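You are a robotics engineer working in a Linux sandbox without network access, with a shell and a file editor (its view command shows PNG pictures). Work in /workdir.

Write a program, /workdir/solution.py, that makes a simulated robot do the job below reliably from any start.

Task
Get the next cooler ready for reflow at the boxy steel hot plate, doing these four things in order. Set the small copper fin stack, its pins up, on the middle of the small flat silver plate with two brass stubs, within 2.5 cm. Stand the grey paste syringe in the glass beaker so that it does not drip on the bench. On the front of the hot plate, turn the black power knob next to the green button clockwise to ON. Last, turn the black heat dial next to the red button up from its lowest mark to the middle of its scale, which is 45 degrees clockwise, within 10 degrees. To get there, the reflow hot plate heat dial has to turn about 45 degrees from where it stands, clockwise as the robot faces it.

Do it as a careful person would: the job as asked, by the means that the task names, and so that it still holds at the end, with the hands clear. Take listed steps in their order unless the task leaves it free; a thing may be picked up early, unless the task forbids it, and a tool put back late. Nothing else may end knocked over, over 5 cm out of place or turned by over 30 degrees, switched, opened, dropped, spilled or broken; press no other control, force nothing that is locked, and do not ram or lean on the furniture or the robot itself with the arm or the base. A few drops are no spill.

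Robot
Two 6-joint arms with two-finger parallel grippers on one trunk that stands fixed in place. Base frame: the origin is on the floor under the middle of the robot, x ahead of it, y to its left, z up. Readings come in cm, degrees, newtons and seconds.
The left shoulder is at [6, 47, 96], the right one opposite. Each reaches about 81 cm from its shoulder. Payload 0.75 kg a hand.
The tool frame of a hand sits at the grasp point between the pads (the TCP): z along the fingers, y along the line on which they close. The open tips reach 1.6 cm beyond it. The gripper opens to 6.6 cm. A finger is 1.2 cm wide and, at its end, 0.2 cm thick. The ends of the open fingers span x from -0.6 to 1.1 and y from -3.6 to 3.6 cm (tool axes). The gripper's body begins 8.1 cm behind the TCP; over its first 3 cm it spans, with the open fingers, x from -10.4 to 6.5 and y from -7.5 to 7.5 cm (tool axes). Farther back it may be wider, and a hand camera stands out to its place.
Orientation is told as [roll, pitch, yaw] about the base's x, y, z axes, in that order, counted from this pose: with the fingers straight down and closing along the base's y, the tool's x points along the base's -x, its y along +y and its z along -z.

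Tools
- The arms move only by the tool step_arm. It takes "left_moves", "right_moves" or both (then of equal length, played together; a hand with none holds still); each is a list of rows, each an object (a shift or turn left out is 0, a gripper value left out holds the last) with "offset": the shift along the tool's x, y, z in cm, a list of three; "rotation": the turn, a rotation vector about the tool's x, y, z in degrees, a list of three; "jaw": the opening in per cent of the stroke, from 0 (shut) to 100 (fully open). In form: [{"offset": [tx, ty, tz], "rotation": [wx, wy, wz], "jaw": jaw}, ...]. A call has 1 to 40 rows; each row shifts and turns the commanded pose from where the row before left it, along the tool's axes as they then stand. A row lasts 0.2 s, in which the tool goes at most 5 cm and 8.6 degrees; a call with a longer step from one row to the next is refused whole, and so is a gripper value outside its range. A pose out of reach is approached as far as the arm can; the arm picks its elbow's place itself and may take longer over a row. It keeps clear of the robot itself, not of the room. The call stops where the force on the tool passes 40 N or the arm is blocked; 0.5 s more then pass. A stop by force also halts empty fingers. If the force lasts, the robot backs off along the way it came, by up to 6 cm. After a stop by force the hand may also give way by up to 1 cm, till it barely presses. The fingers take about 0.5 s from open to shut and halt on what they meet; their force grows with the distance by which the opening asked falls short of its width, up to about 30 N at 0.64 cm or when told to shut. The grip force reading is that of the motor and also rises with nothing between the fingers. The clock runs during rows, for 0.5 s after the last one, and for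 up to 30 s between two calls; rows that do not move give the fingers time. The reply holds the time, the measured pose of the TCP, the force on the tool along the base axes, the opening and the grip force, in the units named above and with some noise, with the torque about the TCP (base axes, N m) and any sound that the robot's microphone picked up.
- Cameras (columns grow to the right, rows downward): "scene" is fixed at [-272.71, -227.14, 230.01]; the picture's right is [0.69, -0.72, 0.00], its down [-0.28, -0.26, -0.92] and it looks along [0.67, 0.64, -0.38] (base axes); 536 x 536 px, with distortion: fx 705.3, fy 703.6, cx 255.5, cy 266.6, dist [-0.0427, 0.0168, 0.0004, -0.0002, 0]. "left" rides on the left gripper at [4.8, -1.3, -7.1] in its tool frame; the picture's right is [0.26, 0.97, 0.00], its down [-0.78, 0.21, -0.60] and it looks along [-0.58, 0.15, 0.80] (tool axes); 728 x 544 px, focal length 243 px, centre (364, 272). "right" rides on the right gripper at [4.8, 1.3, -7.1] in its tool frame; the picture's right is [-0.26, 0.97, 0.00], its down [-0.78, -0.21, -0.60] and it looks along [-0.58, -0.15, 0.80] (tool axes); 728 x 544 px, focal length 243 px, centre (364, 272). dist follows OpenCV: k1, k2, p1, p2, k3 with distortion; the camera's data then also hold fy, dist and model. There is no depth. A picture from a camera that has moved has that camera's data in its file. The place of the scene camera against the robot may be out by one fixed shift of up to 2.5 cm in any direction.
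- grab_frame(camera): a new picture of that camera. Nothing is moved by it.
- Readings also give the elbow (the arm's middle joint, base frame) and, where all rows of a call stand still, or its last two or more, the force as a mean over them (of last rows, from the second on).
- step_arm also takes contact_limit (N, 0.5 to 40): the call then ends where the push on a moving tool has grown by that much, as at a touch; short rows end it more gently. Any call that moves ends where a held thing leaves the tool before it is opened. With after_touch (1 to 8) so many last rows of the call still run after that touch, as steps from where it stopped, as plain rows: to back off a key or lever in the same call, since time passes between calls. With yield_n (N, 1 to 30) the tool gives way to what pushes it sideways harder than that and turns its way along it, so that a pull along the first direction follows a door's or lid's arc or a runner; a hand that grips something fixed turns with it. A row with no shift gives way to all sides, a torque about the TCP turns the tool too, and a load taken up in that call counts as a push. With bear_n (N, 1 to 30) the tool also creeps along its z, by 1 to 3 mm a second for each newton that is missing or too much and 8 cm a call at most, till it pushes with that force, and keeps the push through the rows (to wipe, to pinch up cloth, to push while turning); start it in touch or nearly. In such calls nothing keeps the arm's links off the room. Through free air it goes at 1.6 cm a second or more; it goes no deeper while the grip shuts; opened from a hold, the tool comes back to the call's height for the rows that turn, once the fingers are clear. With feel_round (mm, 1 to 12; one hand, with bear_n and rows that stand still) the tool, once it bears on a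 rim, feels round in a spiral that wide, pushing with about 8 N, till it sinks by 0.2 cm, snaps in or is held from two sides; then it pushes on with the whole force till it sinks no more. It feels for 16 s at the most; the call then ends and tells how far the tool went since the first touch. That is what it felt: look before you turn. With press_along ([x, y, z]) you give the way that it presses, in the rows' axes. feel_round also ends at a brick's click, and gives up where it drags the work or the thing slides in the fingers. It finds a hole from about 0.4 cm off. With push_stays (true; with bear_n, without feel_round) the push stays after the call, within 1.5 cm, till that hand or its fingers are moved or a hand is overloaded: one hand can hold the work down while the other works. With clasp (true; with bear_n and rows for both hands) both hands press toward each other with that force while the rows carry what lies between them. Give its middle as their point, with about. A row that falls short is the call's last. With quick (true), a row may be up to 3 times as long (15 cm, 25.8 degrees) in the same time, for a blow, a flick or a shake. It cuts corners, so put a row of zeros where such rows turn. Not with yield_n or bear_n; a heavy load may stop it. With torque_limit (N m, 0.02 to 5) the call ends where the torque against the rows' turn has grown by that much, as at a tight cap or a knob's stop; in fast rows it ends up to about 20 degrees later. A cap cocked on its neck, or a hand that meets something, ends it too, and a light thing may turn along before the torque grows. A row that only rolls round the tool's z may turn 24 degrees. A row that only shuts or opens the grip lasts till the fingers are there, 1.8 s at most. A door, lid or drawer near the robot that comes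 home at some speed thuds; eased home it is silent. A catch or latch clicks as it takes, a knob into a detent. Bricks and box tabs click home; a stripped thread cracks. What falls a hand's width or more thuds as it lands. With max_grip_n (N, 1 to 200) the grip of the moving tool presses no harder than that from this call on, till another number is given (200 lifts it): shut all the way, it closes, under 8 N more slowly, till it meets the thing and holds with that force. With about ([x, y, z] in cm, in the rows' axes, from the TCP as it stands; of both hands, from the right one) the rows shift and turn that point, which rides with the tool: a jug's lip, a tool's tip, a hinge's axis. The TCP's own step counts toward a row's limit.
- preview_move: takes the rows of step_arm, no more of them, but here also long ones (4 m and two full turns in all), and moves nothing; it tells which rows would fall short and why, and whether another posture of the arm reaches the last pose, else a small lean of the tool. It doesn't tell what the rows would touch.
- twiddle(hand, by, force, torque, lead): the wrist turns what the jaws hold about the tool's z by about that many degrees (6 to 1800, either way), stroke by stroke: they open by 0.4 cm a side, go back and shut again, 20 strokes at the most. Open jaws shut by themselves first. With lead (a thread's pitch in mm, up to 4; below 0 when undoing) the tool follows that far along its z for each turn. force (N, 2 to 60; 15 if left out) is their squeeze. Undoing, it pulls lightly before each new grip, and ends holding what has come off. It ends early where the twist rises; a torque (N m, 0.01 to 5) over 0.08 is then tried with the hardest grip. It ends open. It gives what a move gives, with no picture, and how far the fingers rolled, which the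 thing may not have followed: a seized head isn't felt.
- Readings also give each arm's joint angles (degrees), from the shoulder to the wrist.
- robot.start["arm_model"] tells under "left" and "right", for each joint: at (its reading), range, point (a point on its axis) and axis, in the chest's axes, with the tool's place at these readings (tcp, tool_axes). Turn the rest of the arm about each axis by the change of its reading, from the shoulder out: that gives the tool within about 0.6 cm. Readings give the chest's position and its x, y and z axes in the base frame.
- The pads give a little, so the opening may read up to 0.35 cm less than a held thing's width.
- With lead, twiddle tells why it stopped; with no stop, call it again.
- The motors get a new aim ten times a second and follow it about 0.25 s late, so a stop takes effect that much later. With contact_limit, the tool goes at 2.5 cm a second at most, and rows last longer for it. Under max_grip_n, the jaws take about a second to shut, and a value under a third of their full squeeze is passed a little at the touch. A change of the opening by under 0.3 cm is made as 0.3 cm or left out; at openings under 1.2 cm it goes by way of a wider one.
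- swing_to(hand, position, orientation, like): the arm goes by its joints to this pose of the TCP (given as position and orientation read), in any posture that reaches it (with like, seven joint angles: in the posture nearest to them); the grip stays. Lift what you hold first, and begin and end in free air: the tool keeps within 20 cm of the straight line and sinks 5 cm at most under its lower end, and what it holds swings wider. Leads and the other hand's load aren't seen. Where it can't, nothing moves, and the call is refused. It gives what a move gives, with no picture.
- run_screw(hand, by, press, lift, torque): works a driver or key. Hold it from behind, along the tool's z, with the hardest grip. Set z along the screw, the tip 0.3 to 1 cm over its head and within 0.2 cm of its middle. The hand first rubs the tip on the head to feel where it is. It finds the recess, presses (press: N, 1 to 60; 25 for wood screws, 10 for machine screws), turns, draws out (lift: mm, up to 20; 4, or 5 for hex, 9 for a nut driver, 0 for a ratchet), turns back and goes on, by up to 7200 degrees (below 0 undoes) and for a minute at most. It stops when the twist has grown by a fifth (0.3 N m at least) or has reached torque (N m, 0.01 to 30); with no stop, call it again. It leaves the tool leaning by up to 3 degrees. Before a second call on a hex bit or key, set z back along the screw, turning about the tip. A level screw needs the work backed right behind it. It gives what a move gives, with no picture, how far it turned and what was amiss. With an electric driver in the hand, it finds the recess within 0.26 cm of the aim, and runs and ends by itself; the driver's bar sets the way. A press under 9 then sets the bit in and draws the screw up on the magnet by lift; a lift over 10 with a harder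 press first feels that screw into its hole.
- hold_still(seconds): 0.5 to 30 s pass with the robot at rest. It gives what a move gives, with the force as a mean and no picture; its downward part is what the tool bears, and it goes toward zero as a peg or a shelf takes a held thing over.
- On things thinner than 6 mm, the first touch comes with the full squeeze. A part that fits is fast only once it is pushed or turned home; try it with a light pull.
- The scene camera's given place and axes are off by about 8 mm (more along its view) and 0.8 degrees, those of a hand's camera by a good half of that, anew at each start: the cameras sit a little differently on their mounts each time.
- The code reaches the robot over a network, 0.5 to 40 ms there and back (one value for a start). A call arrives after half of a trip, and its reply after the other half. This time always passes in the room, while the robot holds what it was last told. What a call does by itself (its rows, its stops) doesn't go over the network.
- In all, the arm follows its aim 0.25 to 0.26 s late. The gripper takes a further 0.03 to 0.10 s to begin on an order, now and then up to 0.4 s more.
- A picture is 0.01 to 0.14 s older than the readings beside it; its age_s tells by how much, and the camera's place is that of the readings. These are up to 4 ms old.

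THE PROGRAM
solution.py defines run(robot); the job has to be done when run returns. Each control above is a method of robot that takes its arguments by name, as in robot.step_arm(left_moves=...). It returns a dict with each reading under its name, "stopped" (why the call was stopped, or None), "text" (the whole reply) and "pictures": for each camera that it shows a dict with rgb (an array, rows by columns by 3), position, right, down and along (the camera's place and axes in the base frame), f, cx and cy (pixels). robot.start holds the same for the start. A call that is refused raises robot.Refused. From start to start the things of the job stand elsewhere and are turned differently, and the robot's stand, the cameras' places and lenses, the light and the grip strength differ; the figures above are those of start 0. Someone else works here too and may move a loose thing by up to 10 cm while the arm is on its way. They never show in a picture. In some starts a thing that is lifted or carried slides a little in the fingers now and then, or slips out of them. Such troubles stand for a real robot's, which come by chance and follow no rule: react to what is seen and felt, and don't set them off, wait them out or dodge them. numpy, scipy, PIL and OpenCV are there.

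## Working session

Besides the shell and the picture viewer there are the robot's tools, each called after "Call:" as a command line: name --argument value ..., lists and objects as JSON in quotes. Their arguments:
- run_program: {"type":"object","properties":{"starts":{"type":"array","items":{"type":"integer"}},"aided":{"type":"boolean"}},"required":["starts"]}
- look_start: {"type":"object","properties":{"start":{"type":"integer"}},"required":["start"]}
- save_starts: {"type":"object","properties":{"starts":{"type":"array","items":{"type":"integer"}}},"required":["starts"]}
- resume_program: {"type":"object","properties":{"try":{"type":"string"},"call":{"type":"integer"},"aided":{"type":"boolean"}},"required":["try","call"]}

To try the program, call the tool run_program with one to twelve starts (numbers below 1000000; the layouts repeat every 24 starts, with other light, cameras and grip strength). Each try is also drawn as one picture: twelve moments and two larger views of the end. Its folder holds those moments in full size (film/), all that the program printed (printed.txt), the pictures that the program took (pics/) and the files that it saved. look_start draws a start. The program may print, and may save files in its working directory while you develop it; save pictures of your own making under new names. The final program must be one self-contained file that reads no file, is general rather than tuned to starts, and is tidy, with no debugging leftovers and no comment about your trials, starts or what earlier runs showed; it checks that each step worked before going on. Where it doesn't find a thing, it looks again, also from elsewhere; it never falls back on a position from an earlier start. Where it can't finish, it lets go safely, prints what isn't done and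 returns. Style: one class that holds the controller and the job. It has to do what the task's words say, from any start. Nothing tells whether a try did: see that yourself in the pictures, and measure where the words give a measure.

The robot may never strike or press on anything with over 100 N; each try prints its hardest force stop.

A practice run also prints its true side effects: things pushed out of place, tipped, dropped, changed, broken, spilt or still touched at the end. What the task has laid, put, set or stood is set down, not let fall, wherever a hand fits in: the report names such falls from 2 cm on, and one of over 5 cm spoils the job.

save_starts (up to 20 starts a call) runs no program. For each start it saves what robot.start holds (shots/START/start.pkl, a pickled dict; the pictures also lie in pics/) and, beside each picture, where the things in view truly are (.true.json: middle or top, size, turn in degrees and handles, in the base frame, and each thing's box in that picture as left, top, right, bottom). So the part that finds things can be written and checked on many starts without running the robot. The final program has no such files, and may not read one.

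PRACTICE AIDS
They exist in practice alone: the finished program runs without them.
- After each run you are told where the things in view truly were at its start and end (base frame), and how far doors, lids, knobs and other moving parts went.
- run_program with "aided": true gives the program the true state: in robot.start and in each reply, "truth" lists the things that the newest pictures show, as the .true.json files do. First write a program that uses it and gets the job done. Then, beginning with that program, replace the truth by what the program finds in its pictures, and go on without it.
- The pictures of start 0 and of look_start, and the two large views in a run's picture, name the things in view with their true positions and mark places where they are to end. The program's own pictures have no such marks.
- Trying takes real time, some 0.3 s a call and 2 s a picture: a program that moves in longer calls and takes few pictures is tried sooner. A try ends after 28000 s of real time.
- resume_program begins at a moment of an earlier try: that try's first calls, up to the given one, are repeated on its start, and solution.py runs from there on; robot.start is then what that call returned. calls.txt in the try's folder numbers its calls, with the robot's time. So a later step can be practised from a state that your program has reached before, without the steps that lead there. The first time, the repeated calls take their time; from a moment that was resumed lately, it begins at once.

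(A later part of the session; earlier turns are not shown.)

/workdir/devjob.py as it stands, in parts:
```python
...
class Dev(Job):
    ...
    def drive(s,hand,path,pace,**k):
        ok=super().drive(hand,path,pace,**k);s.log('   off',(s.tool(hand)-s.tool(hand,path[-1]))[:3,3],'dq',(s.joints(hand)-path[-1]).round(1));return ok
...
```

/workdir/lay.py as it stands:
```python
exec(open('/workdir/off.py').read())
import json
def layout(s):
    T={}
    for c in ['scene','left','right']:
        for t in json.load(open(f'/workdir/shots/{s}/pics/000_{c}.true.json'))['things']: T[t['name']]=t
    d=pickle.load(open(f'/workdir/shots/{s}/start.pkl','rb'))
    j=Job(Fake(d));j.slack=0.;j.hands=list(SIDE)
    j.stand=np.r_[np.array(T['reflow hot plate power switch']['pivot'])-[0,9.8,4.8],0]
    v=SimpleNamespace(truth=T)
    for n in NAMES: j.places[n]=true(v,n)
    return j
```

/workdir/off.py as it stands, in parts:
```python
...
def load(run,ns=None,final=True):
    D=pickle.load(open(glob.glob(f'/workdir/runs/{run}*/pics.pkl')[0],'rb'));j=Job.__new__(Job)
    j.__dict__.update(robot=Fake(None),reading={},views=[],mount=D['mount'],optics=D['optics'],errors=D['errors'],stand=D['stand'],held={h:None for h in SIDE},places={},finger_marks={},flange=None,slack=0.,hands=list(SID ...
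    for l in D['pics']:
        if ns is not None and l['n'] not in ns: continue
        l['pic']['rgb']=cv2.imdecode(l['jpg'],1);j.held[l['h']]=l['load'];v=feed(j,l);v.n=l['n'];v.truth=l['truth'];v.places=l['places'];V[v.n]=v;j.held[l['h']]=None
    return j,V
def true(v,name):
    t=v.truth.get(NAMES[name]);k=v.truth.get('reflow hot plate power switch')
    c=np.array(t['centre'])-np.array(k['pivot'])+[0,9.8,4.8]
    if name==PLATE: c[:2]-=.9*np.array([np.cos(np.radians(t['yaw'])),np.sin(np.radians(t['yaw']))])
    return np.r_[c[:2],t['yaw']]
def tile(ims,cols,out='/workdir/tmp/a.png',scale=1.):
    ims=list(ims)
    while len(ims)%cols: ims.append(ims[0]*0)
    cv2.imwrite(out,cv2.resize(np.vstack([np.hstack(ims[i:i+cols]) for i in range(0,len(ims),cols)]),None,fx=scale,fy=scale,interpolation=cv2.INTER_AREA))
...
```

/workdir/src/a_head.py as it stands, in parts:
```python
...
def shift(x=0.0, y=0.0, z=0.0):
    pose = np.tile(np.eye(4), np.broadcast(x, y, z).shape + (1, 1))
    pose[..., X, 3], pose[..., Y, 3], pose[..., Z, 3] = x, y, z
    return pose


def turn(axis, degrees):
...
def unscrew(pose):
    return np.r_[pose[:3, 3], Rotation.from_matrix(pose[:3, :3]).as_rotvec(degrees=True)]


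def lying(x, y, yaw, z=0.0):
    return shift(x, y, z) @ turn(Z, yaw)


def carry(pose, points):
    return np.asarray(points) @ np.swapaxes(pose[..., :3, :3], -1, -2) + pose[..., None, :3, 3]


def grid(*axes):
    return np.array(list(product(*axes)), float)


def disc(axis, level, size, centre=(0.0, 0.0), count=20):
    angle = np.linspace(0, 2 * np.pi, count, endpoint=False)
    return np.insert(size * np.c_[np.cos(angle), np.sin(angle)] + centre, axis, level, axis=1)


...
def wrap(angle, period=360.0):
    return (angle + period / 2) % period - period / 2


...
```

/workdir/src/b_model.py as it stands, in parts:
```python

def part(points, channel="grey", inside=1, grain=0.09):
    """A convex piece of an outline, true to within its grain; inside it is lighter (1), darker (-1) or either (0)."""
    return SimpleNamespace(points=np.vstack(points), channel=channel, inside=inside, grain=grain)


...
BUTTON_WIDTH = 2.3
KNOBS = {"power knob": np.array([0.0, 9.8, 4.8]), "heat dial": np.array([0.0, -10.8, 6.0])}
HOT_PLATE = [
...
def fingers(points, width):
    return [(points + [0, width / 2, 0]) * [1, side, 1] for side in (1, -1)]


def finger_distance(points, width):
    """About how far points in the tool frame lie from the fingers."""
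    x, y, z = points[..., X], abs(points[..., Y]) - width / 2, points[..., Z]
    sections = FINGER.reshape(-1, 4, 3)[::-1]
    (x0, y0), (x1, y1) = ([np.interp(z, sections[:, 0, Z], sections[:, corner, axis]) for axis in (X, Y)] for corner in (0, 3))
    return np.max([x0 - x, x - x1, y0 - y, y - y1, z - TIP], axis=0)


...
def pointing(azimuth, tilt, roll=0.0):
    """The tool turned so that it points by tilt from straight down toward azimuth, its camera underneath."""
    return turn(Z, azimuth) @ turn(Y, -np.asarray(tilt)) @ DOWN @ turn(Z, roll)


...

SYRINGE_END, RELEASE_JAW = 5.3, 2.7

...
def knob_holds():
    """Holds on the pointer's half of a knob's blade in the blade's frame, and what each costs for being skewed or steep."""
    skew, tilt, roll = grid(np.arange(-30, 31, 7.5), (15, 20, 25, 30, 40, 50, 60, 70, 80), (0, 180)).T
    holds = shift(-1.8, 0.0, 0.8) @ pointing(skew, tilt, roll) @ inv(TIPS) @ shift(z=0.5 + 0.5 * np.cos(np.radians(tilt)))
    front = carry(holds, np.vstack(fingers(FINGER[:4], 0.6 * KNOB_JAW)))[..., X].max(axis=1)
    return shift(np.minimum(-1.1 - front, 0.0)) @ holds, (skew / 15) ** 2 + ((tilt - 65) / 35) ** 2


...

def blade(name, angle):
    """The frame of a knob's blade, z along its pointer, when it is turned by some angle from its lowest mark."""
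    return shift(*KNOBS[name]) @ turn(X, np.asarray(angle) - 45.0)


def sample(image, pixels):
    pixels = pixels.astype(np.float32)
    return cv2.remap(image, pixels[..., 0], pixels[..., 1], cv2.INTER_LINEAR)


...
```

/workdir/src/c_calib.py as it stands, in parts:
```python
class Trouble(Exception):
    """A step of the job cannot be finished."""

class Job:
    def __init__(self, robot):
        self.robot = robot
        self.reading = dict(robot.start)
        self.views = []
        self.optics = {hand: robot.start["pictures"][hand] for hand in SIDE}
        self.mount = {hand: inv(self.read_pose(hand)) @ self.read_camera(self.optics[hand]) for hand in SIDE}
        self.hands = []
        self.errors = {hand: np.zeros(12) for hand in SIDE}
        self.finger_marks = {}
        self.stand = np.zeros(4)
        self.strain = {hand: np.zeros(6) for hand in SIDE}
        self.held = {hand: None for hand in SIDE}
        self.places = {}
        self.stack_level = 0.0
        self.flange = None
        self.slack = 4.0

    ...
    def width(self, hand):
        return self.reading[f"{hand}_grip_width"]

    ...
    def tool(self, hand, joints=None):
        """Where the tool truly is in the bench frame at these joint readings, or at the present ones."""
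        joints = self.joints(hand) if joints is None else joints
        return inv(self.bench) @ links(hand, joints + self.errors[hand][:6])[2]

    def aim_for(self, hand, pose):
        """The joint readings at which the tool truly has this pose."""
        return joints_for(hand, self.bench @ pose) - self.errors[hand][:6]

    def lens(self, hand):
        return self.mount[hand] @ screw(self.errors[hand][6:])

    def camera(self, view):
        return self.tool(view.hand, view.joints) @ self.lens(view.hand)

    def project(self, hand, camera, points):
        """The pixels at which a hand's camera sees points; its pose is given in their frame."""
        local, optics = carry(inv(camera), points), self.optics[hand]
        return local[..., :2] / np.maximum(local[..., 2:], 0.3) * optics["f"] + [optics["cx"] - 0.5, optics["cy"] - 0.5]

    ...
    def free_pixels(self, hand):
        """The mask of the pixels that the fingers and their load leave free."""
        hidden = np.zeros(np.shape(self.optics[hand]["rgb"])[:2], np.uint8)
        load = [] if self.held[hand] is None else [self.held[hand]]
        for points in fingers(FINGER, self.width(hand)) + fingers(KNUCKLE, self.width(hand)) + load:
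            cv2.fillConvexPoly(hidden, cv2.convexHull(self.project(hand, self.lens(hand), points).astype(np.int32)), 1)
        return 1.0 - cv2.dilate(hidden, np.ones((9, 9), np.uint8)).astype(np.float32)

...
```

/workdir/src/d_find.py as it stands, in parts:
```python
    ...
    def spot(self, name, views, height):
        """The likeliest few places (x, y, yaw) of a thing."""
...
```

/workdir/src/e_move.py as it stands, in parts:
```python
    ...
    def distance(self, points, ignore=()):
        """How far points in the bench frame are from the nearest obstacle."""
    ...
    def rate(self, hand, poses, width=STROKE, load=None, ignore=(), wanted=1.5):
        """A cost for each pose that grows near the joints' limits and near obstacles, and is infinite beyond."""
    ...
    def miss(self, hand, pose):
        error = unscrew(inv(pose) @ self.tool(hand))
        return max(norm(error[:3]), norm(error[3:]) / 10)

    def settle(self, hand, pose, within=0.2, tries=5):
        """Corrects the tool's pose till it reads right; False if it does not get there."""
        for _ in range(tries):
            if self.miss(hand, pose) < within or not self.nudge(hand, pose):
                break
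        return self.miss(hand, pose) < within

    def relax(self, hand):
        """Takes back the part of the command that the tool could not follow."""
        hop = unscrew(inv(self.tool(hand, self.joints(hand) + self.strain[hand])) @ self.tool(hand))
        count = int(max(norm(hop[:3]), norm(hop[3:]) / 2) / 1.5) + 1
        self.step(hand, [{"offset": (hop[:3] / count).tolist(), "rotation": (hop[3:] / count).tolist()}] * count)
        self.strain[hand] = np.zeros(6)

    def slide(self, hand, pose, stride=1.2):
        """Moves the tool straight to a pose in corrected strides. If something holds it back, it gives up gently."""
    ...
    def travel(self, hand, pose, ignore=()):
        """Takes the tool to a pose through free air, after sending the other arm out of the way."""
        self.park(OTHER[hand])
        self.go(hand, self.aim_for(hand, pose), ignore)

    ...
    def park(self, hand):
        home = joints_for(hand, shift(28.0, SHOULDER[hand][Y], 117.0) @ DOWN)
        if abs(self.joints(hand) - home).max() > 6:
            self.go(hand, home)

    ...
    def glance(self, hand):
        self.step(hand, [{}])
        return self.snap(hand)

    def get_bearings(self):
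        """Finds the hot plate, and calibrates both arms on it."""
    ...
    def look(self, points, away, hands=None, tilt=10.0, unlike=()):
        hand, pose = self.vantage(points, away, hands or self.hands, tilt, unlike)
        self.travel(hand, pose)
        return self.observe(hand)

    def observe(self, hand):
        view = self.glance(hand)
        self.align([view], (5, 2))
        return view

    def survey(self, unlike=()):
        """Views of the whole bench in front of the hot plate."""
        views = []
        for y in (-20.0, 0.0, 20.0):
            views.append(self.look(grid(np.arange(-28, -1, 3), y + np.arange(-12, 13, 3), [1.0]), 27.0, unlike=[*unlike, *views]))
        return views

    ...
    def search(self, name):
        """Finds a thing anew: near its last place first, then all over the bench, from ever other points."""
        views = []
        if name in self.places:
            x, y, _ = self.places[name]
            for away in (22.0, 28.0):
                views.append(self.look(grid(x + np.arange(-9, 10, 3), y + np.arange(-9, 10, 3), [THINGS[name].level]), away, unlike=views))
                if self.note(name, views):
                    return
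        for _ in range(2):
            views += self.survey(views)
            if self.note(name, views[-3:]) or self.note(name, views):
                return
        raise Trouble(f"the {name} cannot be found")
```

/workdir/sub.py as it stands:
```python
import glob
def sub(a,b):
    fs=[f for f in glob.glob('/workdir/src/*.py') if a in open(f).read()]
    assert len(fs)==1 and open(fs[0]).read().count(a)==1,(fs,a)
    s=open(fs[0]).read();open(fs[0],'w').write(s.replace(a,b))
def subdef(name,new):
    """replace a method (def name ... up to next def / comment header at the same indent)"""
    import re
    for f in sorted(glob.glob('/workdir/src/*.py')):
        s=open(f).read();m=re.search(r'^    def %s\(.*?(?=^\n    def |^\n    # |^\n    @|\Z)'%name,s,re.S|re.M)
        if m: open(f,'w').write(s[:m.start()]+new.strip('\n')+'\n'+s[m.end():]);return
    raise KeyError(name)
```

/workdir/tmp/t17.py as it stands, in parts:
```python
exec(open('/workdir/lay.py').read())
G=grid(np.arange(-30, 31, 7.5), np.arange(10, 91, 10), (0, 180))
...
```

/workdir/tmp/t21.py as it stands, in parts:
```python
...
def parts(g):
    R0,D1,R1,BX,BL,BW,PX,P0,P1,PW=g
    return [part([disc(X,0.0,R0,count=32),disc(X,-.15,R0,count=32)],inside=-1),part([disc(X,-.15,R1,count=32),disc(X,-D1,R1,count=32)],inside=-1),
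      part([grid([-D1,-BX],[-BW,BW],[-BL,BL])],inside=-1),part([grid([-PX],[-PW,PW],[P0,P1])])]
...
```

```bash
cd /workdir; python - <<'E'
from sub import *
sub('grain=0.09','grain=0.1')
sub('''class Job:
''','''class Slip(Exception):
    """What a hand carried has left its fingers."""


class Job:
''')
sub('''        self.stack_level = 0.0
''','''        self.pivots = dict(KNOBS)
''')
sub('''def blade(name, angle):
    """The frame of a knob's blade, z along its pointer, when it is turned by some angle from its lowest mark."""
    return shift(*KNOBS[name])''','''def blade(pivot, angle):
    """The frame of a knob's blade, z along its pointer, when it is turned by some angle from its lowest mark."""
    return shift(*pivot)''')
sub('np.minimum(-1.1 - front, 0.0)','np.minimum(-1.3 - front, 0.0)')
subdef('find','''
    def level(self, name, place):
        """The height of what a thing rests on at some place."""
        if name != STACK or PLATE not in self.places:
            return 0.0
        x, y, _ = carry(inv(lying(*self.places[PLATE])), [[*place[:2], 0.0]])[0]
        return PLATE_HEIGHT if abs(x) < 5.0 and abs(y) < 3.5 else 0.0

    def find(self, name, views):
        """The place (x, y, yaw, z) of a thing in these views, or None. In doubt, it is where it was."""
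        tries = [(place, 0.0) for level in ((0.0, PLATE_HEIGHT) if name == STACK else (0.0,))
                 for place in self.spot(name, views, level) if self.level(name, place) == level]
        if name in self.places:
            tries.append((self.places[name][:3], 0.15))
        fits = []
        for start, favour in tries:
            level = self.level(name, start)
            place, share = self.fit(THINGS[name].parts, views, lambda values: lying(*values, level), start, [1.0, 1.0, 10.0])
            fits.append((share + favour * (share > THINGS[name].proof), np.r_[place, level]))
        self.last_fits = fits
        share, place = max(fits, key=lambda result: result[0])
        return place if share > THINGS[name].proof else None

    def find_flange(self, views):
        """Where the syringe's white flange stands over the beaker's rim in all these views, or None."""
        azimuth, aside = grid(np.arange(0, 360, 10), np.arange(1.0, 3.3, 0.4)).T
        spots = lying(*self.places[BEAKER][:2], azimuth) @ shift(aside, 0.0, FLANGE_HEIGHT)
        contrasts = []
        for view in views:
            middle, round_it = (self.project(view.hand, self.camera(view), carry(spots, disc(Z, 0.0, size))) for size in (0.55, 2.2))
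            contrast = np.quantile(sample(view.grey, middle), 0.25, axis=1) - np.median(sample(view.grey, round_it), axis=1)
            contrasts.append(np.where(sample(view.free, middle).min(axis=1) > 0.99, contrast, np.nan))
        contrast = np.nan_to_num(np.min(contrasts, axis=0))
        self.last_contrast = contrast.max()
        return spots[contrast.argmax(), :3, 3] if contrast.max() > 0.25 else None

    def find_pointer(self, name, view):
        """The angle of a knob in a view, or None. Also corrects the place of its pivot."""
        def pose_of(values):
            return blade(KNOBS[name] + [0.0, *values[:2]], values[2])

        values, _ = self.fit(KNOB[:1], [view], pose_of, np.zeros(3), [0.5, 0.5, 1.0], (8, 5, 3))
        tries = values + grid((-0.12, 0.0, 0.12), (-0.12, 0.0, 0.12), np.arange(-9, 100, 3))
        lines = carry(np.array([pose_of(trial) for trial in tries]), grid([-2.6], (-0.33, 0.0, 0.33), np.linspace(0.45, 1.4, 6)))
        left, middle, right = sample(view.grey, self.project(view.hand, self.camera(view), lines)).reshape(-1, 3, 6).transpose(1, 0, 2)
        contrast = np.quantile(middle - np.maximum(left, right), 0.3, axis=1)
        values, share = self.fit(KNOB, [view], pose_of, tries[contrast.argmax()], [0.3, 0.3, 6.0], (3, 2, 2))
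        self.last_pointer = contrast.max(), share, values
        if contrast.max() < 0.15 or share < 0.5 or norm(values[:2]) > 0.9:
            return None
        self.pivots[name] = pose_of(values)[:3, 3]
        return values[2]
''')
sub('SYRINGE_END, RELEASE_JAW = 5.3, 2.7','SYRINGE_END, FLANGE_HEIGHT, RELEASE_JAW = 5.3, 10.7, 2.7')
subdef('step','''
    def step(self, hand, rows):
        self.reading.update(self.robot.step_arm(**{f"{hand}_moves": rows}))
        stopped = self.reading["stopped"]
        if self.held[hand] is not None and (self.width(hand) < BARREL or "left the tool" in str(stopped)):
            raise Slip
        return not stopped
''')
subdef('grip','''
    def grip(self, hand, width):
        self.step(hand, [{"jaw": 100.0 * min(width / STROKE, 1.0)}, {}])
''')
subdef('note','''
    def note(self, name, views):
        """Updates the place of a thing from some views; False if they do not show it."""
        place = self.find(name, views)
        if place is None:
            return False
        if name in self.places:
            place[2] = self.places[name][2] + wrap(place[2] - self.places[name][2], THINGS[name].period)
        self.places[name] = place
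        return True
''')
sub('x, y, _ = self.places[name]','x, y = self.places[name][:2]')
E
cat > src/f_stack.py <<'E'

    # Handling

    def pose(self, name):
        return lying(*self.places[name])

    def locate(self, name, view):
        """Finds a thing in a view, or else looks for it; False if it is no longer where it was."""
        before = self.places[name].copy()
        if not self.note(name, [view]):
            self.search(name)
            return False
        change = self.places[name] - before
        return norm(change[:2]) < 1.0 and abs(change[2]) < 8.0

    def approach(self, name, hand, grasp):
        """Brings the open hand up to a thing and looks again; False if the thing is no longer where it was."""
        self.travel(hand, self.pose(name) @ grasp @ shift(z=-RUN_UP))
        return self.locate(name, self.observe(hand))

    def take(self, name, hand, grasp):
        """Picks a thing up; False if it had been moved or the fingers missed it."""
        thing = THINGS[name]
        if not self.approach(name, hand, grasp):
            return False
        pick = self.pose(name) @ grasp
        self.grip(hand, thing.jaw)
        if self.slide(hand, pick @ shift(z=-0.9)):
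            self.settle(hand, pick @ shift(z=-0.9))
            self.settle(hand, pick, tries=2)
        if self.miss(hand, pick) < 0.8:
            self.grip(hand, 0.0)
            if abs(self.width(hand) - thing.width) < 0.45:
                self.held[hand] = carry(inv(grasp), thing.skin)
                del self.places[name]
                self.slide(hand, shift(z=3.5) @ pick)
                return True
            self.grip(hand, thing.jaw)
        self.withdraw(hand)
        self.locate(name, self.observe(hand))
        return False

    def withdraw(self, hand):
        self.slide(hand, self.tool(hand) @ shift(z=-RUN_UP), 2.0)
        self.grip(hand, STROKE)

    def lose(self, name, hand):
        """Notes about where a thing has slipped from a hand, and takes the hand away from it."""
        x, y, _ = carry(self.tool(hand), self.held[hand]).mean(axis=0)
        self.held[hand], self.places[name] = None, np.array([x, y, 0.0, 0.0])
        self.grip(hand, max(self.width(hand) + 1.0, RELEASE_JAW))
        self.slide(hand, shift(z=3.0) @ self.tool(hand) @ shift(z=-3.0), 2.0)
        self.grip(hand, STROKE)

    def recheck(self, name, hand, pose):
        """Looks at a thing from near a pose, past the load in the hand; False if it is no longer where it was."""
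        offsets = grid(np.arange(-10, 11, 2), np.arange(-10, 11, 2), (0.0, 1.5, 3.0))
        poses = shift(*offsets.T) @ pose
        corners = carry(self.pose(name), THINGS[name].parts[0].points)
        outline = np.vstack([corners, (corners + corners.mean(axis=0)) / 2])
        seen = sample(self.free_pixels(hand), self.project(hand, poses @ self.lens(hand), outline)).mean(axis=1)
        cost = self.rate(hand, poses, self.width(hand), self.held[hand]) + norm(offsets * [1, 1, 2], axis=1) / 4 - 10 * seen
        self.travel(hand, poses[cost.argmin()] if np.isfinite(cost.min()) else pose)
        return self.locate(name, self.observe(hand))

    # The fin stack

    def stack_costs(self, hand, poses):
        """What it costs a hand to take or leave the stack at each of some poses with each of the grasps."""
        tools = (poses[:, None] @ STACK_GRASPS).reshape(-1, 4, 4)
        cost = self.rate(hand, tools, ignore=(STACK, PLATE, "bench"))
        good = np.isfinite(cost)
        cost[good] += self.rate(hand, tools[good] @ shift(z=-RUN_UP), ignore=(STACK,)) / 2
        cost[good] += self.rate(hand, shift(z=3.5) @ tools[good], ignore=(STACK, PLATE)) / 2
        return cost.reshape(len(poses), -1) + STACK_GRASP_COSTS / 2

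    def plate_goals(self):
        """Poses of the stack on the plate, and what each costs for being askew or off the middle."""
        x, y, yaw, _ = self.places[PLATE]
        twist, back = grid(np.arange(0, 360, 15), (0.0, 0.8)).T
        return lying(x - back, y, yaw + twist, PLATE_HEIGHT), 1.5 * abs(np.sin(np.radians(twist))) + 2.0 * back

    def stack_gap(self, poses):
        """How far the stack would stand from other things and from the bench's rim at each pose."""
        points = carry(poses, THINGS[STACK].skin)
        return np.minimum(self.distance(points, (STACK, "bench")), points[..., X] + 29.0).min(axis=-1)

    def free_spots(self):
        spots = lying(*grid(np.arange(-23, -8, 3.5), np.arange(-14, 19, 4), np.arange(0, 360, 30)).T)
        return spots[self.stack_gap(spots) > 2.0]

    def stack_plan(self):
        """The next move that brings the stack to the plate, by way of a free spot if no grasp suits both ends.

        Gives the hand, the grasp and the goal, or None if the stack cannot be taken where it stands.
        """
        here = self.pose(STACK)
        takes = np.array([self.stack_costs(hand, here[None]) for hand in self.hands])
        if takes.min() > 4.0:
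            return None
        goals, costs = self.plate_goals()
        puts = np.array([self.stack_costs(hand, goals) for hand in self.hands]) + costs[:, None]
        totals = takes + puts
        if totals.min() > 5.0:
            spots = self.free_spots()
            stops = np.array([self.stack_costs(hand, spots) for hand in self.hands])
            onward = (stops + puts.min(axis=1, keepdims=True)).min(axis=(0, 2)) + norm(spots[:, :3, 3] - here[:3, 3], axis=1) / 20
            relays = takes + stops + onward[:, None] + 3.0
            if relays.size and relays.min() < totals.min():
                totals, goals = relays, spots
        hand, goal, grasp = np.unravel_index(totals.argmin(), totals.shape)
        return (self.hands[hand], STACK_GRASPS[grasp], goals[goal]) if np.isfinite(totals.min()) else None

    def drag_plan(self):
        """The hand, the pose with its shut fingertips on the fins, and the shift that brings the stack within reach."""
        here = self.pose(STACK)
        heading, length = grid(np.arange(0, 360, 22.5), (3.0, 5.0, 7.0, 9.5, 12.0)).T
        pulls = shift(*(turn(Z, heading)[:, :3, X] * length[:, None]).T)
        gaps = np.array([self.stack_gap((np.eye(4) + share * (pulls - np.eye(4))) @ here) for share in (0.0, 0.25, 0.5, 0.75, 1.0)])
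        costs = length / 6 + 8 * np.maximum(np.minimum(gaps[0] + 0.3, 1.5) - gaps[1:].min(axis=0), 0) + np.maximum(2.0 - gaps[-1], 0)
        for twist in (-12.0, 0.0, 12.0):
            takes = [self.stack_costs(hand, pulls @ here @ turn(Z, twist)).min(axis=1) for hand in self.hands]
            costs += np.minimum(np.min(takes, axis=0), 6.0) * (0.5 if twist else 1.5)
        azimuth, tilt, roll, along = grid(np.arange(-75, 76, 15), (20, 32, 44, 56), (-60, -30, 0, 30, 60), (-2.0, 0.0, 2.0)).T
        turns = pointing(azimuth, tilt, roll)
        tips = carry(turns, np.vstack(fingers(FINGER, 0.0)))
        lowest = tips[np.arange(len(tips)), tips[..., Z].argmin(axis=1)]
        touches = shift(*(carry(here, np.c_[along, 0 * along, 0 * along + STACK_HEIGHT]) - lowest).T) @ turns
        best = np.inf, None
        for hand in self.hands:
            first = self.rate(hand, touches, 0.0, ignore=(STACK,), wanted=2.5) + (tilt / 50) ** 2 + (roll / 90) ** 2 + abs(along) / 2
            some = np.argsort(first)[:40]
            for index in np.argsort(costs)[:8]:
                totals = first[some] + costs[index] + self.rate(hand, pulls[index] @ touches[some], 0.0, ignore=(STACK,), wanted=2.5)
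                if totals.min() < best[0]:
                    best = totals.min(), (hand, touches[some[totals.argmin()]], pulls[index])
        if best[1] is None:
            raise Trouble("the fin stack is out of reach")
        return best[1]

    def drag_stack(self, hand, touch, pull):
        """Draws the stack to where it can be gripped, with the shut fingertips pressed on its fins."""
        grasp = inv(self.pose(STACK)) @ touch
        if not self.approach(STACK, hand, grasp):
            return
        touch = self.pose(STACK) @ grasp
        self.grip(hand, 0.0)
        if self.slide(hand, shift(z=0.6) @ touch):
            self.drive(hand, [self.aim_for(hand, touch)], 0.6, press=7.0)
            start, count = self.tool(hand), int(norm(pull[:3, 3]) / 2.0) + 1
            for index in range(1, count + 1):
                waypoint = shift(*pull[:3, 3] * index / count) @ start
                if not self.drive(hand, [self.aim_for(hand, waypoint)], 0.6, press=7.0) or self.miss(hand, waypoint) > 1.8:
                    break
            self.places[STACK][:2] += (self.tool(hand) - start)[:2, 3]
        self.drive(hand, [self.aim_for(hand, shift(z=2.0) @ self.tool(hand))], 1.2)
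        self.withdraw(hand)
        self.locate(STACK, self.observe(hand))

    def put_down(self, name, hand, grasp, goal):
        """Lowers a held thing till it bears at a goal, and lets go."""
        self.travel(hand, shift(z=2.5) @ goal @ grasp)
        if self.slide(hand, shift(z=0.9) @ goal @ grasp):
            self.settle(hand, shift(z=0.9) @ goal @ grasp, 0.3)
            self.slide(hand, shift(z=-0.4) @ goal @ grasp)
        self.relax(hand)
        left = self.tool(hand) @ inv(grasp)
        self.held[hand], self.places[name] = None, np.r_[left[:2, 3], arc(left[Y, X], left[X, X]), goal[Z, 3]]
        self.grip(hand, THINGS[name].jaw)
        self.withdraw(hand)

    def carry_stack(self, hand, grasp, goal):
        """Takes the stack and sets it down at a goal, which follows the plate if it lies on that."""
        if not self.take(STACK, hand, grasp):
            return
        on_plate = goal[Z, 3] > 0
        for _ in range(3 * on_plate):
            if self.recheck(PLATE, hand, shift(z=2.5) @ goal @ grasp):
                break
            goal = self.goal_for(hand, grasp)
        if on_plate:
            goal = self.goal_for(hand, grasp)
        self.put_down(STACK, hand, grasp, goal)
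        view = self.observe(hand)
        if on_plate:
            self.locate(PLATE, view)
        self.locate(STACK, view)

    def goal_for(self, hand, grasp):
        """Where best to set the stack down from this grasp: on the plate or, failing that, on a free spot."""
        index = abs(STACK_GRASPS - grasp).sum(axis=(1, 2)).argmin()
        goals, costs = self.plate_goals()
        costs = costs + self.stack_costs(hand, goals)[:, index]
        if not np.isfinite(costs.min()):
            goals = self.free_spots()
            costs = self.stack_costs(hand, goals)[:, index] + norm(goals[:, :3, 3] - self.tool(hand)[:3, 3], axis=1) / 20
        return goals[costs.argmin()]

    def set_stack(self):
        for _ in range(10):
            plan = self.stack_plan()
            try:
                if plan:
                    self.carry_stack(*plan)
                else:
                    self.drag_stack(*self.drag_plan())
            except Slip:
                self.lose(STACK, plan[0])
                self.search(STACK)
            if norm((self.places[STACK] - self.places[PLATE])[:2]) < 1.7:
                return
        raise Trouble("the fin stack does not come to rest on the plate")
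E
cat > src/g_syringe.py <<'E'

    # The syringe

    def insertions(self, hand, hold):
        """Ways to lower the syringe into the beaker, nozzle first: the tool's poses over and in it, and the costs."""
        lean, height = np.meshgrid((-12.0, -4.0, 4.0, 11.0, 17.0, 22.0), np.arange(0.7, 4.0, 0.2), indexing="ij")
        standing = turn(Y, 90 + lean) @ turn(X, 180.0) @ shift(-SYRINGE_END) @ hold
        lowered = shift(-0.62 * (RIM_HEIGHT - height) * np.tan(np.radians(lean)), 0.0, height) @ standing
        wall = np.vstack([disc(Z, RIM_HEIGHT - below, RIM, count=60) for below in (0.0, 1.0)])
        gap = finger_distance(carry(inv(lowered), wall), RELEASE_JAW).min(axis=-1)
        fit = np.where(gap > 0.3, (height / 1.3) ** 2 + 10 * np.maximum(0.6 - gap, 0) + (lean / 30) ** 2, np.inf)
        best = np.arange(len(fit)), fit.argmin(axis=1)
        beaker = lying(*self.places[BEAKER][:2], np.arange(-135, 136, 15))[:, None]
        over = (beaker @ shift(z=RIM_HEIGHT + 2.2) @ standing[best]).reshape(-1, 4, 4)
        inside = (beaker @ lowered[best]).reshape(-1, 4, 4)
        cost = self.rate(hand, inside, RELEASE_JAW, ignore=(BEAKER, SYRINGE)) + np.tile(fit[best], len(beaker))
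        good = np.isfinite(cost)
        cost[good] += self.rate(hand, over[good], 2 * BARREL, ignore=(SYRINGE,)) / 2
        cost[good] += self.rate(hand, inside[good] @ shift(z=-RUN_UP), ignore=(BEAKER, SYRINGE)) / 2
        return over, inside, cost

    def syringe_plan(self):
        """The best hand, hold and lean with which to take the syringe to the beaker."""
        picks = self.pose(SYRINGE) @ shift(z=BARREL) @ SYRINGE_LEANS @ SYRINGE_HOLDS
        best = np.inf, None
        for hand in self.hands:
            cost = self.rate(hand, picks, THINGS[SYRINGE].jaw, ignore=(SYRINGE, "bench")) + SYRINGE_GRASP_COSTS
            cost += self.rate(hand, picks @ shift(z=-RUN_UP), ignore=(SYRINGE,)) / 2
            for index in np.argsort(cost)[:20]:
                if cost[index] < best[0]:
                    hold = SYRINGE_HOLDS[index]
                    total = cost[index] + self.insertions(hand, hold)[2].min()
                    if total < best[0]:
                        best = total, (hand, hold, SYRINGE_LEANS[index])
        self.last_cost = best[0]
        if best[1] is None:
            raise Trouble("the syringe is out of reach")
        return best[1]

    def carry_syringe(self, hand, hold, lean):
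        """Takes the syringe and lets it go in the beaker; False if it was not picked up."""
        if not self.take(SYRINGE, hand, shift(z=BARREL) @ lean @ hold):
            return False
        for _ in range(3):
            over, inside, cost = self.insertions(hand, hold)
            if self.recheck(BEAKER, hand, over[cost.argmin()]):
                break
        over, inside, _ = (values[cost.argmin()] for values in self.insertions(hand, hold))
        self.travel(hand, over)
        self.settle(hand, over, 0.3)
        self.glance(hand)
        self.slide(hand, inside)
        self.held[hand] = None
        self.grip(hand, RELEASE_JAW)
        self.withdraw(hand)
        return True

    def syringe_stands(self):
        """Looks at the beaker from two sides and tells whether the syringe stands in it."""
        self.flange = np.r_[self.places[BEAKER][:2], FLANGE_HEIGHT]
        views = []
        for _ in range(2):
            views.append(self.look(carry(self.pose(BEAKER), disc(Z, RIM_HEIGHT, RIM + 2.0)), 14.0, unlike=views))
        if not self.note(BEAKER, views):
            self.search(BEAKER)
        self.flange = self.find_flange(views)
        return self.flange is not None

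    def stand_syringe(self):
        for _ in range(7):
            plan = self.syringe_plan()
            try:
                if not self.carry_syringe(*plan):
                    continue
            except Slip:
                self.lose(SYRINGE, plan[0])
            if self.syringe_stands():
                self.places.pop(SYRINGE, None)
                return
            self.search(SYRINGE)
        raise Trouble("the syringe does not come to stand in the beaker")
E
cat > src/h_knob.py <<'E'

    # The knobs

    def stroke_plan(self, name, start, end):
        """The best stroke that turns a knob from one angle toward another: hand, hold, first and last angle.

        The jaws shut at the first angle, which brings the blade in line with them, and then turn it to the last.
        """
        angles = np.linspace(start, end, int(abs(end - start) / 10) + 2)
        poses = (blade(self.pivots[name], angles)[:, None] @ KNOB_HOLDS).reshape(-1, 4, 4)
        best = np.inf, None
        for hand in self.hands:
            near, far = (self.rate(hand, tools, KNOB_JAW, ignore=(name,), wanted=1.0).reshape(len(angles), -1)
                         for tools in (poses, poses @ shift(z=-RUN_UP)))
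            for first, last in product(range(len(angles)), range(1, len(angles))):
                lead, rest = abs(angles[first] - start), abs(end - angles[last])
                if first <= last and lead <= 46:
                    costs = near[first:last + 1].max(axis=0) + (far[first] + far[last]) / 4 + KNOB_HOLD_COSTS
                    costs += (lead / 28) ** 2 + rest / 12 + 2.0 * (rest > 0)
                    if costs.min() < best[0]:
                        best = costs.min(), (hand, KNOB_HOLDS[costs.argmin()], angles[first], angles[last])
        self.last_cost = best[0]
        if best[1] is None:
            raise Trouble(f"the {name} is out of reach")
        return best[1]

    def stroke(self, name, hand, hold, first, last):
        self.travel(hand, blade(self.pivots[name], first) @ hold @ shift(z=-RUN_UP))
        self.find_pointer(name, self.observe(hand))
        pivot = self.pivots[name]
        pose = blade(pivot, first) @ hold
        self.grip(hand, KNOB_JAW)
        if self.slide(hand, pose @ shift(z=-1.2)):
            self.settle(hand, pose @ shift(z=-1.2))
            self.settle(hand, pose, tries=3)
        if self.miss(hand, pose) < 0.7:
            self.grip(hand, 0.0)
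            self.strain[hand] = np.zeros(6)
            for _ in range(2):
                rest = -unscrew(inv(blade(pivot, last)) @ self.tool(hand) @ inv(hold))[3 + X]
                steps = shift(*pivot) @ turn(X, np.linspace(0.0, rest, int(abs(rest) / 6) + 2)[1:]) @ shift(*-pivot)
                if abs(rest) < 1.5 or not self.drive(hand, list(self.aim_for(hand, steps @ self.tool(hand))), 1.2):
                    break
            self.relax(hand)
            self.grip(hand, KNOB_JAW)
        self.withdraw(hand)

    def read_knob(self, name, hand):
        views = [self.observe(hand)]
        for _ in range(4):
            angle = self.find_pointer(name, views[-1])
            if angle is not None:
                return angle
            views.append(self.look(disc(X, -2.0, 2.5) + KNOBS[name], 12.0, tilt=60.0, unlike=views))
        raise Trouble(f"the {name} cannot be read")

    def turn_knob(self, name, goal, beyond=0.0):
        """Turns a knob from its lowest mark to an angle; against a stop it aims a little beyond."""
        angle = 0.0
        for _ in range(6):
            hand, *plan = self.stroke_plan(name, angle, goal + beyond)
            self.stroke(name, hand, *plan)
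            angle = self.read_knob(name, hand)
            if abs(angle - goal) < 5.0:
                return
        raise Trouble(f"the {name} stays at {angle:.0f} degrees")

    # The job

    def take_stock(self):
        self.survey()
        views = list(self.views)
        for name in (BEAKER, PLATE, STACK, SYRINGE):
            if not self.note(name, views):
                self.search(name)

    def clear_hands(self):
        """Sets down what is held, and takes both hands away."""
        for hand in SIDE:
            self.park(hand)

    def run(self):
        steps = [("set the fin stack on the plate", self.set_stack),
                 ("stand the syringe in the beaker", self.stand_syringe),
                 ("turn the power on", lambda: self.turn_knob("power knob", 90.0, beyond=2.0)),
                 ("turn the heat dial to the middle of its scale", lambda: self.turn_knob("heat dial", 45.0))]
        try:
            self.get_bearings()
            self.take_stock()
            while steps:
                steps[0][1]()
                del steps[0]
        except (Trouble, self.robot.Refused) as trouble:
            print(f"Stopped: {trouble}. Not done: {'; '.join(text for text, _ in steps)}.")
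        self.clear_hands()


def run(robot):
    Job(robot).run()
E
python - <<'E'
s=open('/workdir/off.py').read()
s=s.replace("stack_level=0.)","pivots=dict(KNOBS))")
open('/workdir/off.py','w').write(s)
s=open('/workdir/lay.py').read()
s=s.replace("j.places[n]=true(v,n)","j.places[n]=np.r_[true(v,n),0.]")
open('/workdir/lay.py','w').write(s)
E
cat > tmp/t24.py <<'E'
exec(open('/workdir/off.py').read())
for run in ['013_start5','010_start14','012_start3']:
  j,V=load(run)
  for n,v in V.items():
    if run!='013_start5' and n%2: continue
    for name in KNOBS:
        cam=j.camera(v);px=j.project(v.hand,cam,KNOBS[name]+disc(X,-2,1.5));seen=sample(v.free,px[None]).mean()
        if seen<.5: continue
        t=v.truth['reflow hot plate '+('power switch' if name[0]=='p' else name)]['now']
        a=j.find_pointer(name,v);d=cam[:3,3]-KNOBS[name]
        print(run,n,name,'d %.0f off-axis %.0f seen %.1f'%(norm(d),np.degrees(np.arccos(-d[0]/norm(d))),seen),'true',t,'got',None if a is None else round(a,1),'c %.2f s %.2f'%j.last_pointer[:2],j.last_pointer[2])
j,V=load('012_start3',[42,46,95]);j.places[BEAKER]=np.array([-26.49,-17.67,0,0])
for n,v in V.items(): print(n,j.find_flange([v]),j.last_contrast)
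E
python tmp/t24.py; cat tmp/t17.py
```

```text
013_start5 112 power knob d 16 off-axis 8 seen 1.0 true 0.0 got 0.3 c 1.02 s 0.98 [ 0.13 -0.12  0.31]
013_start5 120 power knob d 11 off-axis 1 seen 1.0 true 0.0 got -0.7 c 1.20 s 0.77 [ 0.13 -0.16 -0.73]
013_start5 123 power knob d 10 off-axis 1 seen 0.5 true 28.1 got None c 1.34 s 0.47 [ 0.09 -0.09 15.69]
013_start5 142 power knob d 17 off-axis 7 seen 1.0 true 90.0 got 88.5 c 0.84 s 0.97 [ 0.11 -0.16 88.5 ]
013_start5 146 heat dial d 16 off-axis 21 seen 1.0 true 0.0 got -0.8 c 1.00 s 0.72 [-0.05 -0.15 -0.76]
013_start5 155 heat dial d 10 off-axis 14 seen 1.0 true 0.0 got -0.7 c 1.30 s 0.78 [-0.04 -0.12 -0.66]
013_start5 158 heat dial d 11 off-axis 14 seen 0.8 true 0.1 got -0.7 c 1.26 s 0.76 [-0.07 -0.14 -0.66]
013_start5 176 heat dial d 16 off-axis 24 seen 1.0 true 46.1 got 46.2 c 1.10 s 0.78 [-0.02 -0.22 46.15]
010_start14 8 power knob d 34 off-axis 56 seen 1.0 true 0.0 got 6.2 c 0.89 s 0.73 [-0.05 -0.26  6.25]
010_start14 8 heat dial d 42 off-axis 63 seen 1.0 true 0.0 got -0.4 c 0.38 s 0.74 [-0.12 -0.26 -0.41]
010_start14 14 power knob d 26 off-axis 47 seen 1.0 true 0.0 got 4.1 c 0.80 s 0.71 [-0.04 -0.14  4.07]
010_start14 14 heat dial d 37 off-axis 61 seen 1.0 true 0.0 got None c 0.12 s 0.62 [ 0.01 -0.27 -5.16]
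010_start14 20 power knob d 31 off-axis 37 seen 1.0 true 0.0 got 14.3 c 0.25 s 0.82 [ 0.09 -0.22 14.31]
010_start14 20 heat dial d 32 off-axis 39 seen 1.0 true 0.0 got 1.2 c 1.09 s 0.64 [-0.17 -0.24  1.25]
010_start14 24 power knob d 42 off-axis 57 seen 1.0 true 0.0 got 11.6 c 0.24 s 1.00 [ 0.14 -0.19 11.64]
010_start14 24 heat dial d 34 off-axis 48 seen 1.0 true 0.0 got 4.5 c 0.20 s 0.97 [ 0.06 -0.2   4.51]
010_start14 30 power knob d 51 off-axis 58 seen 1.0 true 0.0 got None c 0.13 s 0.77 [ 0.01 -0.1  10.45]
010_start14 30 heat dial d 38 off-axis 46 seen 1.0 true 0.0 got 6.4 c 0.19 s 0.89 [ 0.05 -0.13  6.39]
010_start14 36 power knob d 42 off-axis 36 seen 1.0 true 0.0 got 1.4 c 0.96 s 0.97 [ 0.03 -0.14  1.44]
010_start14 36 heat dial d 46 off-axis 42 seen 1.0 true 0.0 got -1.7 c 0.75 s 0.96 [-0.03 -0.06 -1.72]
010_start14 42 heat dial d 49 off-axis 33 seen 1.0 true 0.0 got 0.6 c 0.79 s 1.00 [ 0.11 -0.05  0.6 ]
010_start14 46 power knob d 46 off-axis 49 seen 1.0 true 0.0 got 2.7 c 0.39 s 0.87 [-0.07 -0.16  2.72]
010_start14 46 heat dial d 58 off-axis 59 seen 1.0 true 0.0 got None c 0.05 s 0.75 [ 0.01 -0.32 -4.38]
010_start14 50 heat dial d 19 off-axis 30 seen 1.0 true 0.0 got -0.8 c 1.07 s 1.00 [-0.05 -0.11 -0.78]
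010_start14 64 heat dial d 20 off-axis 32 seen 1.0 true 0.0 got -0.8 c 0.91 s 1.00 [-0.05 -0.17 -0.81]
010_start14 96 power knob d 19 off-axis 26 seen 0.9 true 0.0 got 2.2 c 1.24 s 0.74 [-0.07 -0.02  2.16]
010_start14 96 heat dial d 28 off-axis 53 seen 1.0 true 0.0 got None c 0.03 s 0.79 [-0.17 -0.26 -6.23]
012_start3 8 power knob d 36 off-axis 47 seen 1.0 true 0.0 got 11.2 c 0.34 s 0.66 [-0.05 -0.27 11.17]
012_start3 8 heat dial d 41 off-axis 53 seen 1.0 true 0.0 got None c 0.08 s 0.54 [-0.27 -0.4   5.05]
012_start3 14 power knob d 39 off-axis 45 seen 1.0 true 0.0 got 2.2 c 0.66 s 0.71 [-0.12 -0.18  2.24]
012_start3 14 heat dial d 50 off-axis 56 seen 1.0 true 0.0 got None c 0.09 s 0.70 [-0.28 -0.23 -3.14]
012_start3 20 power knob d 43 off-axis 43 seen 1.0 true 0.0 got None c 0.03 s 0.70 [ 0.14 -0.04 -6.91]
012_start3 20 heat dial d 37 off-axis 32 seen 1.0 true 0.0 got -4.5 c 0.53 s 0.73 [-0.02 -0.02 -4.54]
012_start3 24 power knob d 38 off-axis 55 seen 1.0 true 0.0 got None c 0.11 s 0.83 [ 0.02 -0.19  6.65]
012_start3 24 heat dial d 30 off-axis 44 seen 1.0 true 0.0 got 6.2 c 0.53 s 0.91 [-0.06 -0.17  6.21]
012_start3 30 power knob d 51 off-axis 52 seen 1.0 true 0.0 got None c 0.06 s 0.88 [ 0.13 -0.14  9.46]
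012_start3 30 heat dial d 41 off-axis 40 seen 1.0 true 0.0 got 3.6 c 0.28 s 1.00 [ 0.11 -0.1   3.6 ]
012_start3 36 power knob d 45 off-axis 35 seen 1.0 true 0.0 got 6.6 c 0.59 s 0.96 [ 0.   -0.13  6.62]
012_start3 36 heat dial d 45 off-axis 36 seen 1.0 true 0.0 got 0.1 c 0.77 s 0.92 [-0.04 -0.08  0.1 ]
012_start3 46 power knob d 46 off-axis 55 seen 1.0 true 0.0 got None c 0.13 s 0.68 [-0.25 -0.34  0.81]
012_start3 46 heat dial d 60 off-axis 63 seen 1.0 true 0.0 got None c 0.02 s 0.55 [-0.48 -0.35  3.31]
012_start3 68 heat dial d 36 off-axis 27 seen 1.0 true 0.0 got -1.7 c 0.71 s 0.91 [-0.1  -0.11 -1.72]
012_start3 82 heat dial d 34 off-axis 9 seen 1.0 true 0.0 got -0.8 c 0.92 s 1.00 [-0.16  0.04 -0.78]
012_start3 92 heat dial d 39 off-axis 13 seen 1.0 true 0.0 got -1.8 c 0.82 s 0.97 [-0.1  -0.02 -1.82]
46 None 0.0
95 [-24.8  -19.08  10.7 ] 0.6497779
exec(open('/workdir/lay.py').read())
G=grid(np.arange(-30, 31, 7.5), np.arange(10, 91, 10), (0, 180))
for s in map(int,sys.argv[1:]):
    j=layout(s);t=time.time();j.places[STACK]=j.places[PLATE].copy();del j.places[SYRINGE];j.beaker_top=11.2;out=[]
    for name,end in (('power knob',90),('heat dial',45)):
        a=0
        for k in range(5):
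            try: h,hold,f,b=j.stroke_plan(name,a,end)
            except Trouble as e: out.append(str(e));break
            out.append(f'{h[0]} {G[j.dbg[2]].astype(int)} {f:.0f}->{b:.0f} ({j.dbg[0]-(end-b)/12-2*(b<end):.1f})');a=b
            if a==end: break
        out.append('|')
    print(s,*out,'%.1f s'%(time.time()-t))
```

```bash
cd /workdir; python - <<'E'
from sub import *
sub('np.array([0.0, 9.8, 4.8]), "heat dial": np.array([0.0, -10.8, 6.0])','np.array([0.0, 9.8, 4.67]), "heat dial": np.array([0.0, -10.8, 5.85])')
sub('contrast.max() < 0.15 or share','contrast.max() < 0.5 or share')
E
cat > tmp/t25.py <<'E'
exec(open('/workdir/lay.py').read())
G=grid(np.arange(-30, 31, 7.5), (15, 20, 25, 30, 40, 50, 60, 70, 80), (0, 180))
for s in map(int,sys.argv[1:]):
    j=layout(s);t=time.time();j.places[STACK]=j.places[PLATE]+[0,0,0,1.4];out=['S',j.places[SYRINGE][:3].round(),'B',j.places[BEAKER][:2].round()]
    try:
        h,hold,lean=j.syringe_plan();o,i,c=j.insertions(h,hold);k=c.argmin();S=i[k]@inv(hold);fl=carry(S,[[-5.3,0,0]])[0];nz=carry(S,[[5.3,0,0]])[0]
        out+=[h[0],'%.1f (%.1f) h%.1f'%(j.last_cost,c.min(),nz[2])];d=fl[:2]-j.places[BEAKER][:2];j.flange=np.r_[j.places[BEAKER][:2]+d/norm(d)*2.3,10.7]
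    except Trouble as e: out.append(str(e))
    del j.places[SYRINGE];out.append('|')
    for name,end in (('power knob',92),('heat dial',45)):
        a=0
        for k in range(5):
            try: h,hold,f,b=j.stroke_plan(name,a,end)
            except Trouble as e: out.append(str(e));break
            out.append(f'{h[0]} {G[abs(KNOB_HOLDS-hold).sum((1,2)).argmin()].astype(int)} {f:.0f}->{b:.0f} ({j.last_cost-(end-b)/12-2*(b<end):.1f})');a=b
            if a==end: break
        out.append('|')
    print(s,*out,'%.0f s'%(time.time()-t),flush=True)
E
(python tmp/t25.py $(seq 0 11) > tmp/o1 &  python tmp/t25.py $(seq 12 23) > tmp/o2; wait); cat tmp/o1 tmp/o2 | sed -E 's/ +/ /g; s/\[ /[/g'
```

```text
0 S [-17. 7. -162.] B [-22. -13.] r 5.6 (2.9) h2.1 | r [7 70 0] 28->64 (2.8) r [-15 60 0] 83->92 (2.1) | r [-7 50 0] 9->45 (0.5) | 6 s
1 S [-23. -12. 10.] B [-23. -19.] r 4.2 (1.7) h1.5 | l [-7 60 0] 28->46 (2.4) l [-22 80 0] 83->92 (5.2) | r [0 70 0] 9->45 (0.5) | 6 s
2 S [-22. 2. 141.] B [-23. -15.] r 2.3 (2.1) h1.7 | r [0 50 180] 18->92 (4.0) | r [-7 50 0] 0->45 (0.4) | 8 s
3 S [-25. -2. 100.] B [-26. -18.] l 3.5 (3.5) h2.3 | l [7 60 0] 18->92 (1.7) | r [0 70 0] 9->45 (0.5) | 9 s
4 S [-20. -8. -79.] B [-13. -15.] l 2.9 (2.4) h1.9 | l [7 50 0] 28->92 (1.9) | l [-7 40 180] 18->18 (2.3) r [15 25 180] 45->45 (6.5) | 10 s
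5 S [-23. 9. -118.] B [-24. -4.] l 2.3 (2.1) h1.7 | l [-7 70 0] 37->92 (2.5) | r [0 50 0] 0->45 (0.3) | 7 s
6 S [-12. -11. -116.] B [-23. -16.] r 4.0 (3.1) h2.1 | l [-7 60 0] 37->92 (3.3) | r [7 50 0] 18->45 (1.0) | 5 s
7 S [-20. 5. 93.] B [-26. -18.] r 2.4 (2.1) h1.7 | l [-7 50 0] 37->74 (3.0) l [-15 50 0] 74->83 (2.7) l [-30 60 0] 83->92 (5.7) | r [0 70 0] 9->45 (0.3) | 9 s
8 S [-18. 7. 79.] B [-24. -10.] l 3.3 (3.3) h2.3 | l [0 40 0] 18->92 (2.9) | l [0 30 0] 18->45 (1.5) | 7 s
9 S [-21. 7. 5.] B [-14. -14.] l 2.6 (2.3) h1.9 | l [7 50 0] 28->92 (1.9) | l [-15 40 180] 18->27 (2.8) r [15 25 0] 45->45 (4.5) | 8 s
10 S [-22. 11. 121.] B [-24. -12.] r 2.4 (2.1) h1.7 | l [-15 80 0] 46->92 (6.9) | r [0 50 0] 0->45 (0.3) | 8 s
11 S [-22. 0. -47.] B [-24. -16.] r 2.3 (2.3) h1.9 | l [-7 60 0] 28->92 (3.7) | r [0 50 0] 0->45 (0.2) | 9 s
12 S [-23. -6. 63.] B [-26. -30.] r 2.7 (1.9) h1.5 | l [0 50 0] 18->64 (1.9) r [0 40 0] 74->74 (1.0) r [-7 40 0] 74->83 (2.8) r [30 40 0] 92->92 (8.5) | r [0 60 0] 0->45 (0.0) | 9 s
13 S [-19. 8. -85.] B [-16. -10.] l 2.8 (2.7) h2.1 | l [-7 70 0] 28->92 (1.8) | r [0 20 0] 36->45 (3.4) | 7 s
14 S [-21. 4. -57.] B [-23. -11.] r 2.7 (2.0) h1.7 | l [-7 60 0] 18->92 (3.0) | r [0 50 0] 0->45 (0.3) | 10 s
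15 S [-4. -5. -106.] B [-23. -8.] the syringe is out of reach | r [7 70 0] 28->64 (2.8) r [-15 60 0] 83->92 (2.1) | r [0 40 0] 9->45 (0.7) | 3 s
16 S [-25. -1. -174.] B [-24. -14.] r 2.3 (2.3) h1.9 | l [-7 60 0] 37->92 (4.0) | r [0 50 0] 0->45 (0.2) | 8 s
17 S [-26. -9. 49.] B [-23. -21.] r 4.1 (2.9) h2.1 | r [7 70 0] 28->74 (3.8) r [-7 60 0] 74->92 (1.1) | r [0 70 0] 0->45 (0.0) | 7 s
18 S [-14. -1. 139.] B [-24. -21.] r 3.0 (2.5) h1.9 | l [-7 60 0] 28->92 (3.1) | r [0 60 0] 0->45 (0.0) | 7 s
19 S [-17. -3. -147.] B [-21. -17.] r 3.7 (3.5) h2.3 | l [0 60 0] 18->64 (2.4) r [0 60 0] 83->92 (2.4) | r [0 50 0] 9->45 (0.4) | 6 s
20 S [-22. 4. -47.] B [-21. -14.] l 3.6 (3.6) h2.3 | l [0 50 180] 28->64 (1.7) l [-7 50 180] 64->74 (0.9) l [-22 60 0] 74->92 (4.8) | r [7 50 0] 18->45 (1.4) | 8 s
21 S [-24. -7. 144.] B [-11. -12.] r 3.5 (3.5) h2.3 | r [7 70 0] 28->74 (3.8) r [-7 60 0] 74->92 (1.1) | r [0 20 180] 36->45 (4.9) | 7 s
22 S [-24. 1. 84.] B [-26. -22.] l 2.3 (2.3) h1.9 | l [7 60 0] 18->92 (1.9) | l [-7 70 0] 18->45 (1.7) | 9 s
23 S [-26. -3. 36.] B [-23. -18.] r 2.6 (2.1) h1.7 | l [-7 60 0] 37->92 (3.0) | r [0 60 0] 18->45 (0.6) | 8 s
```

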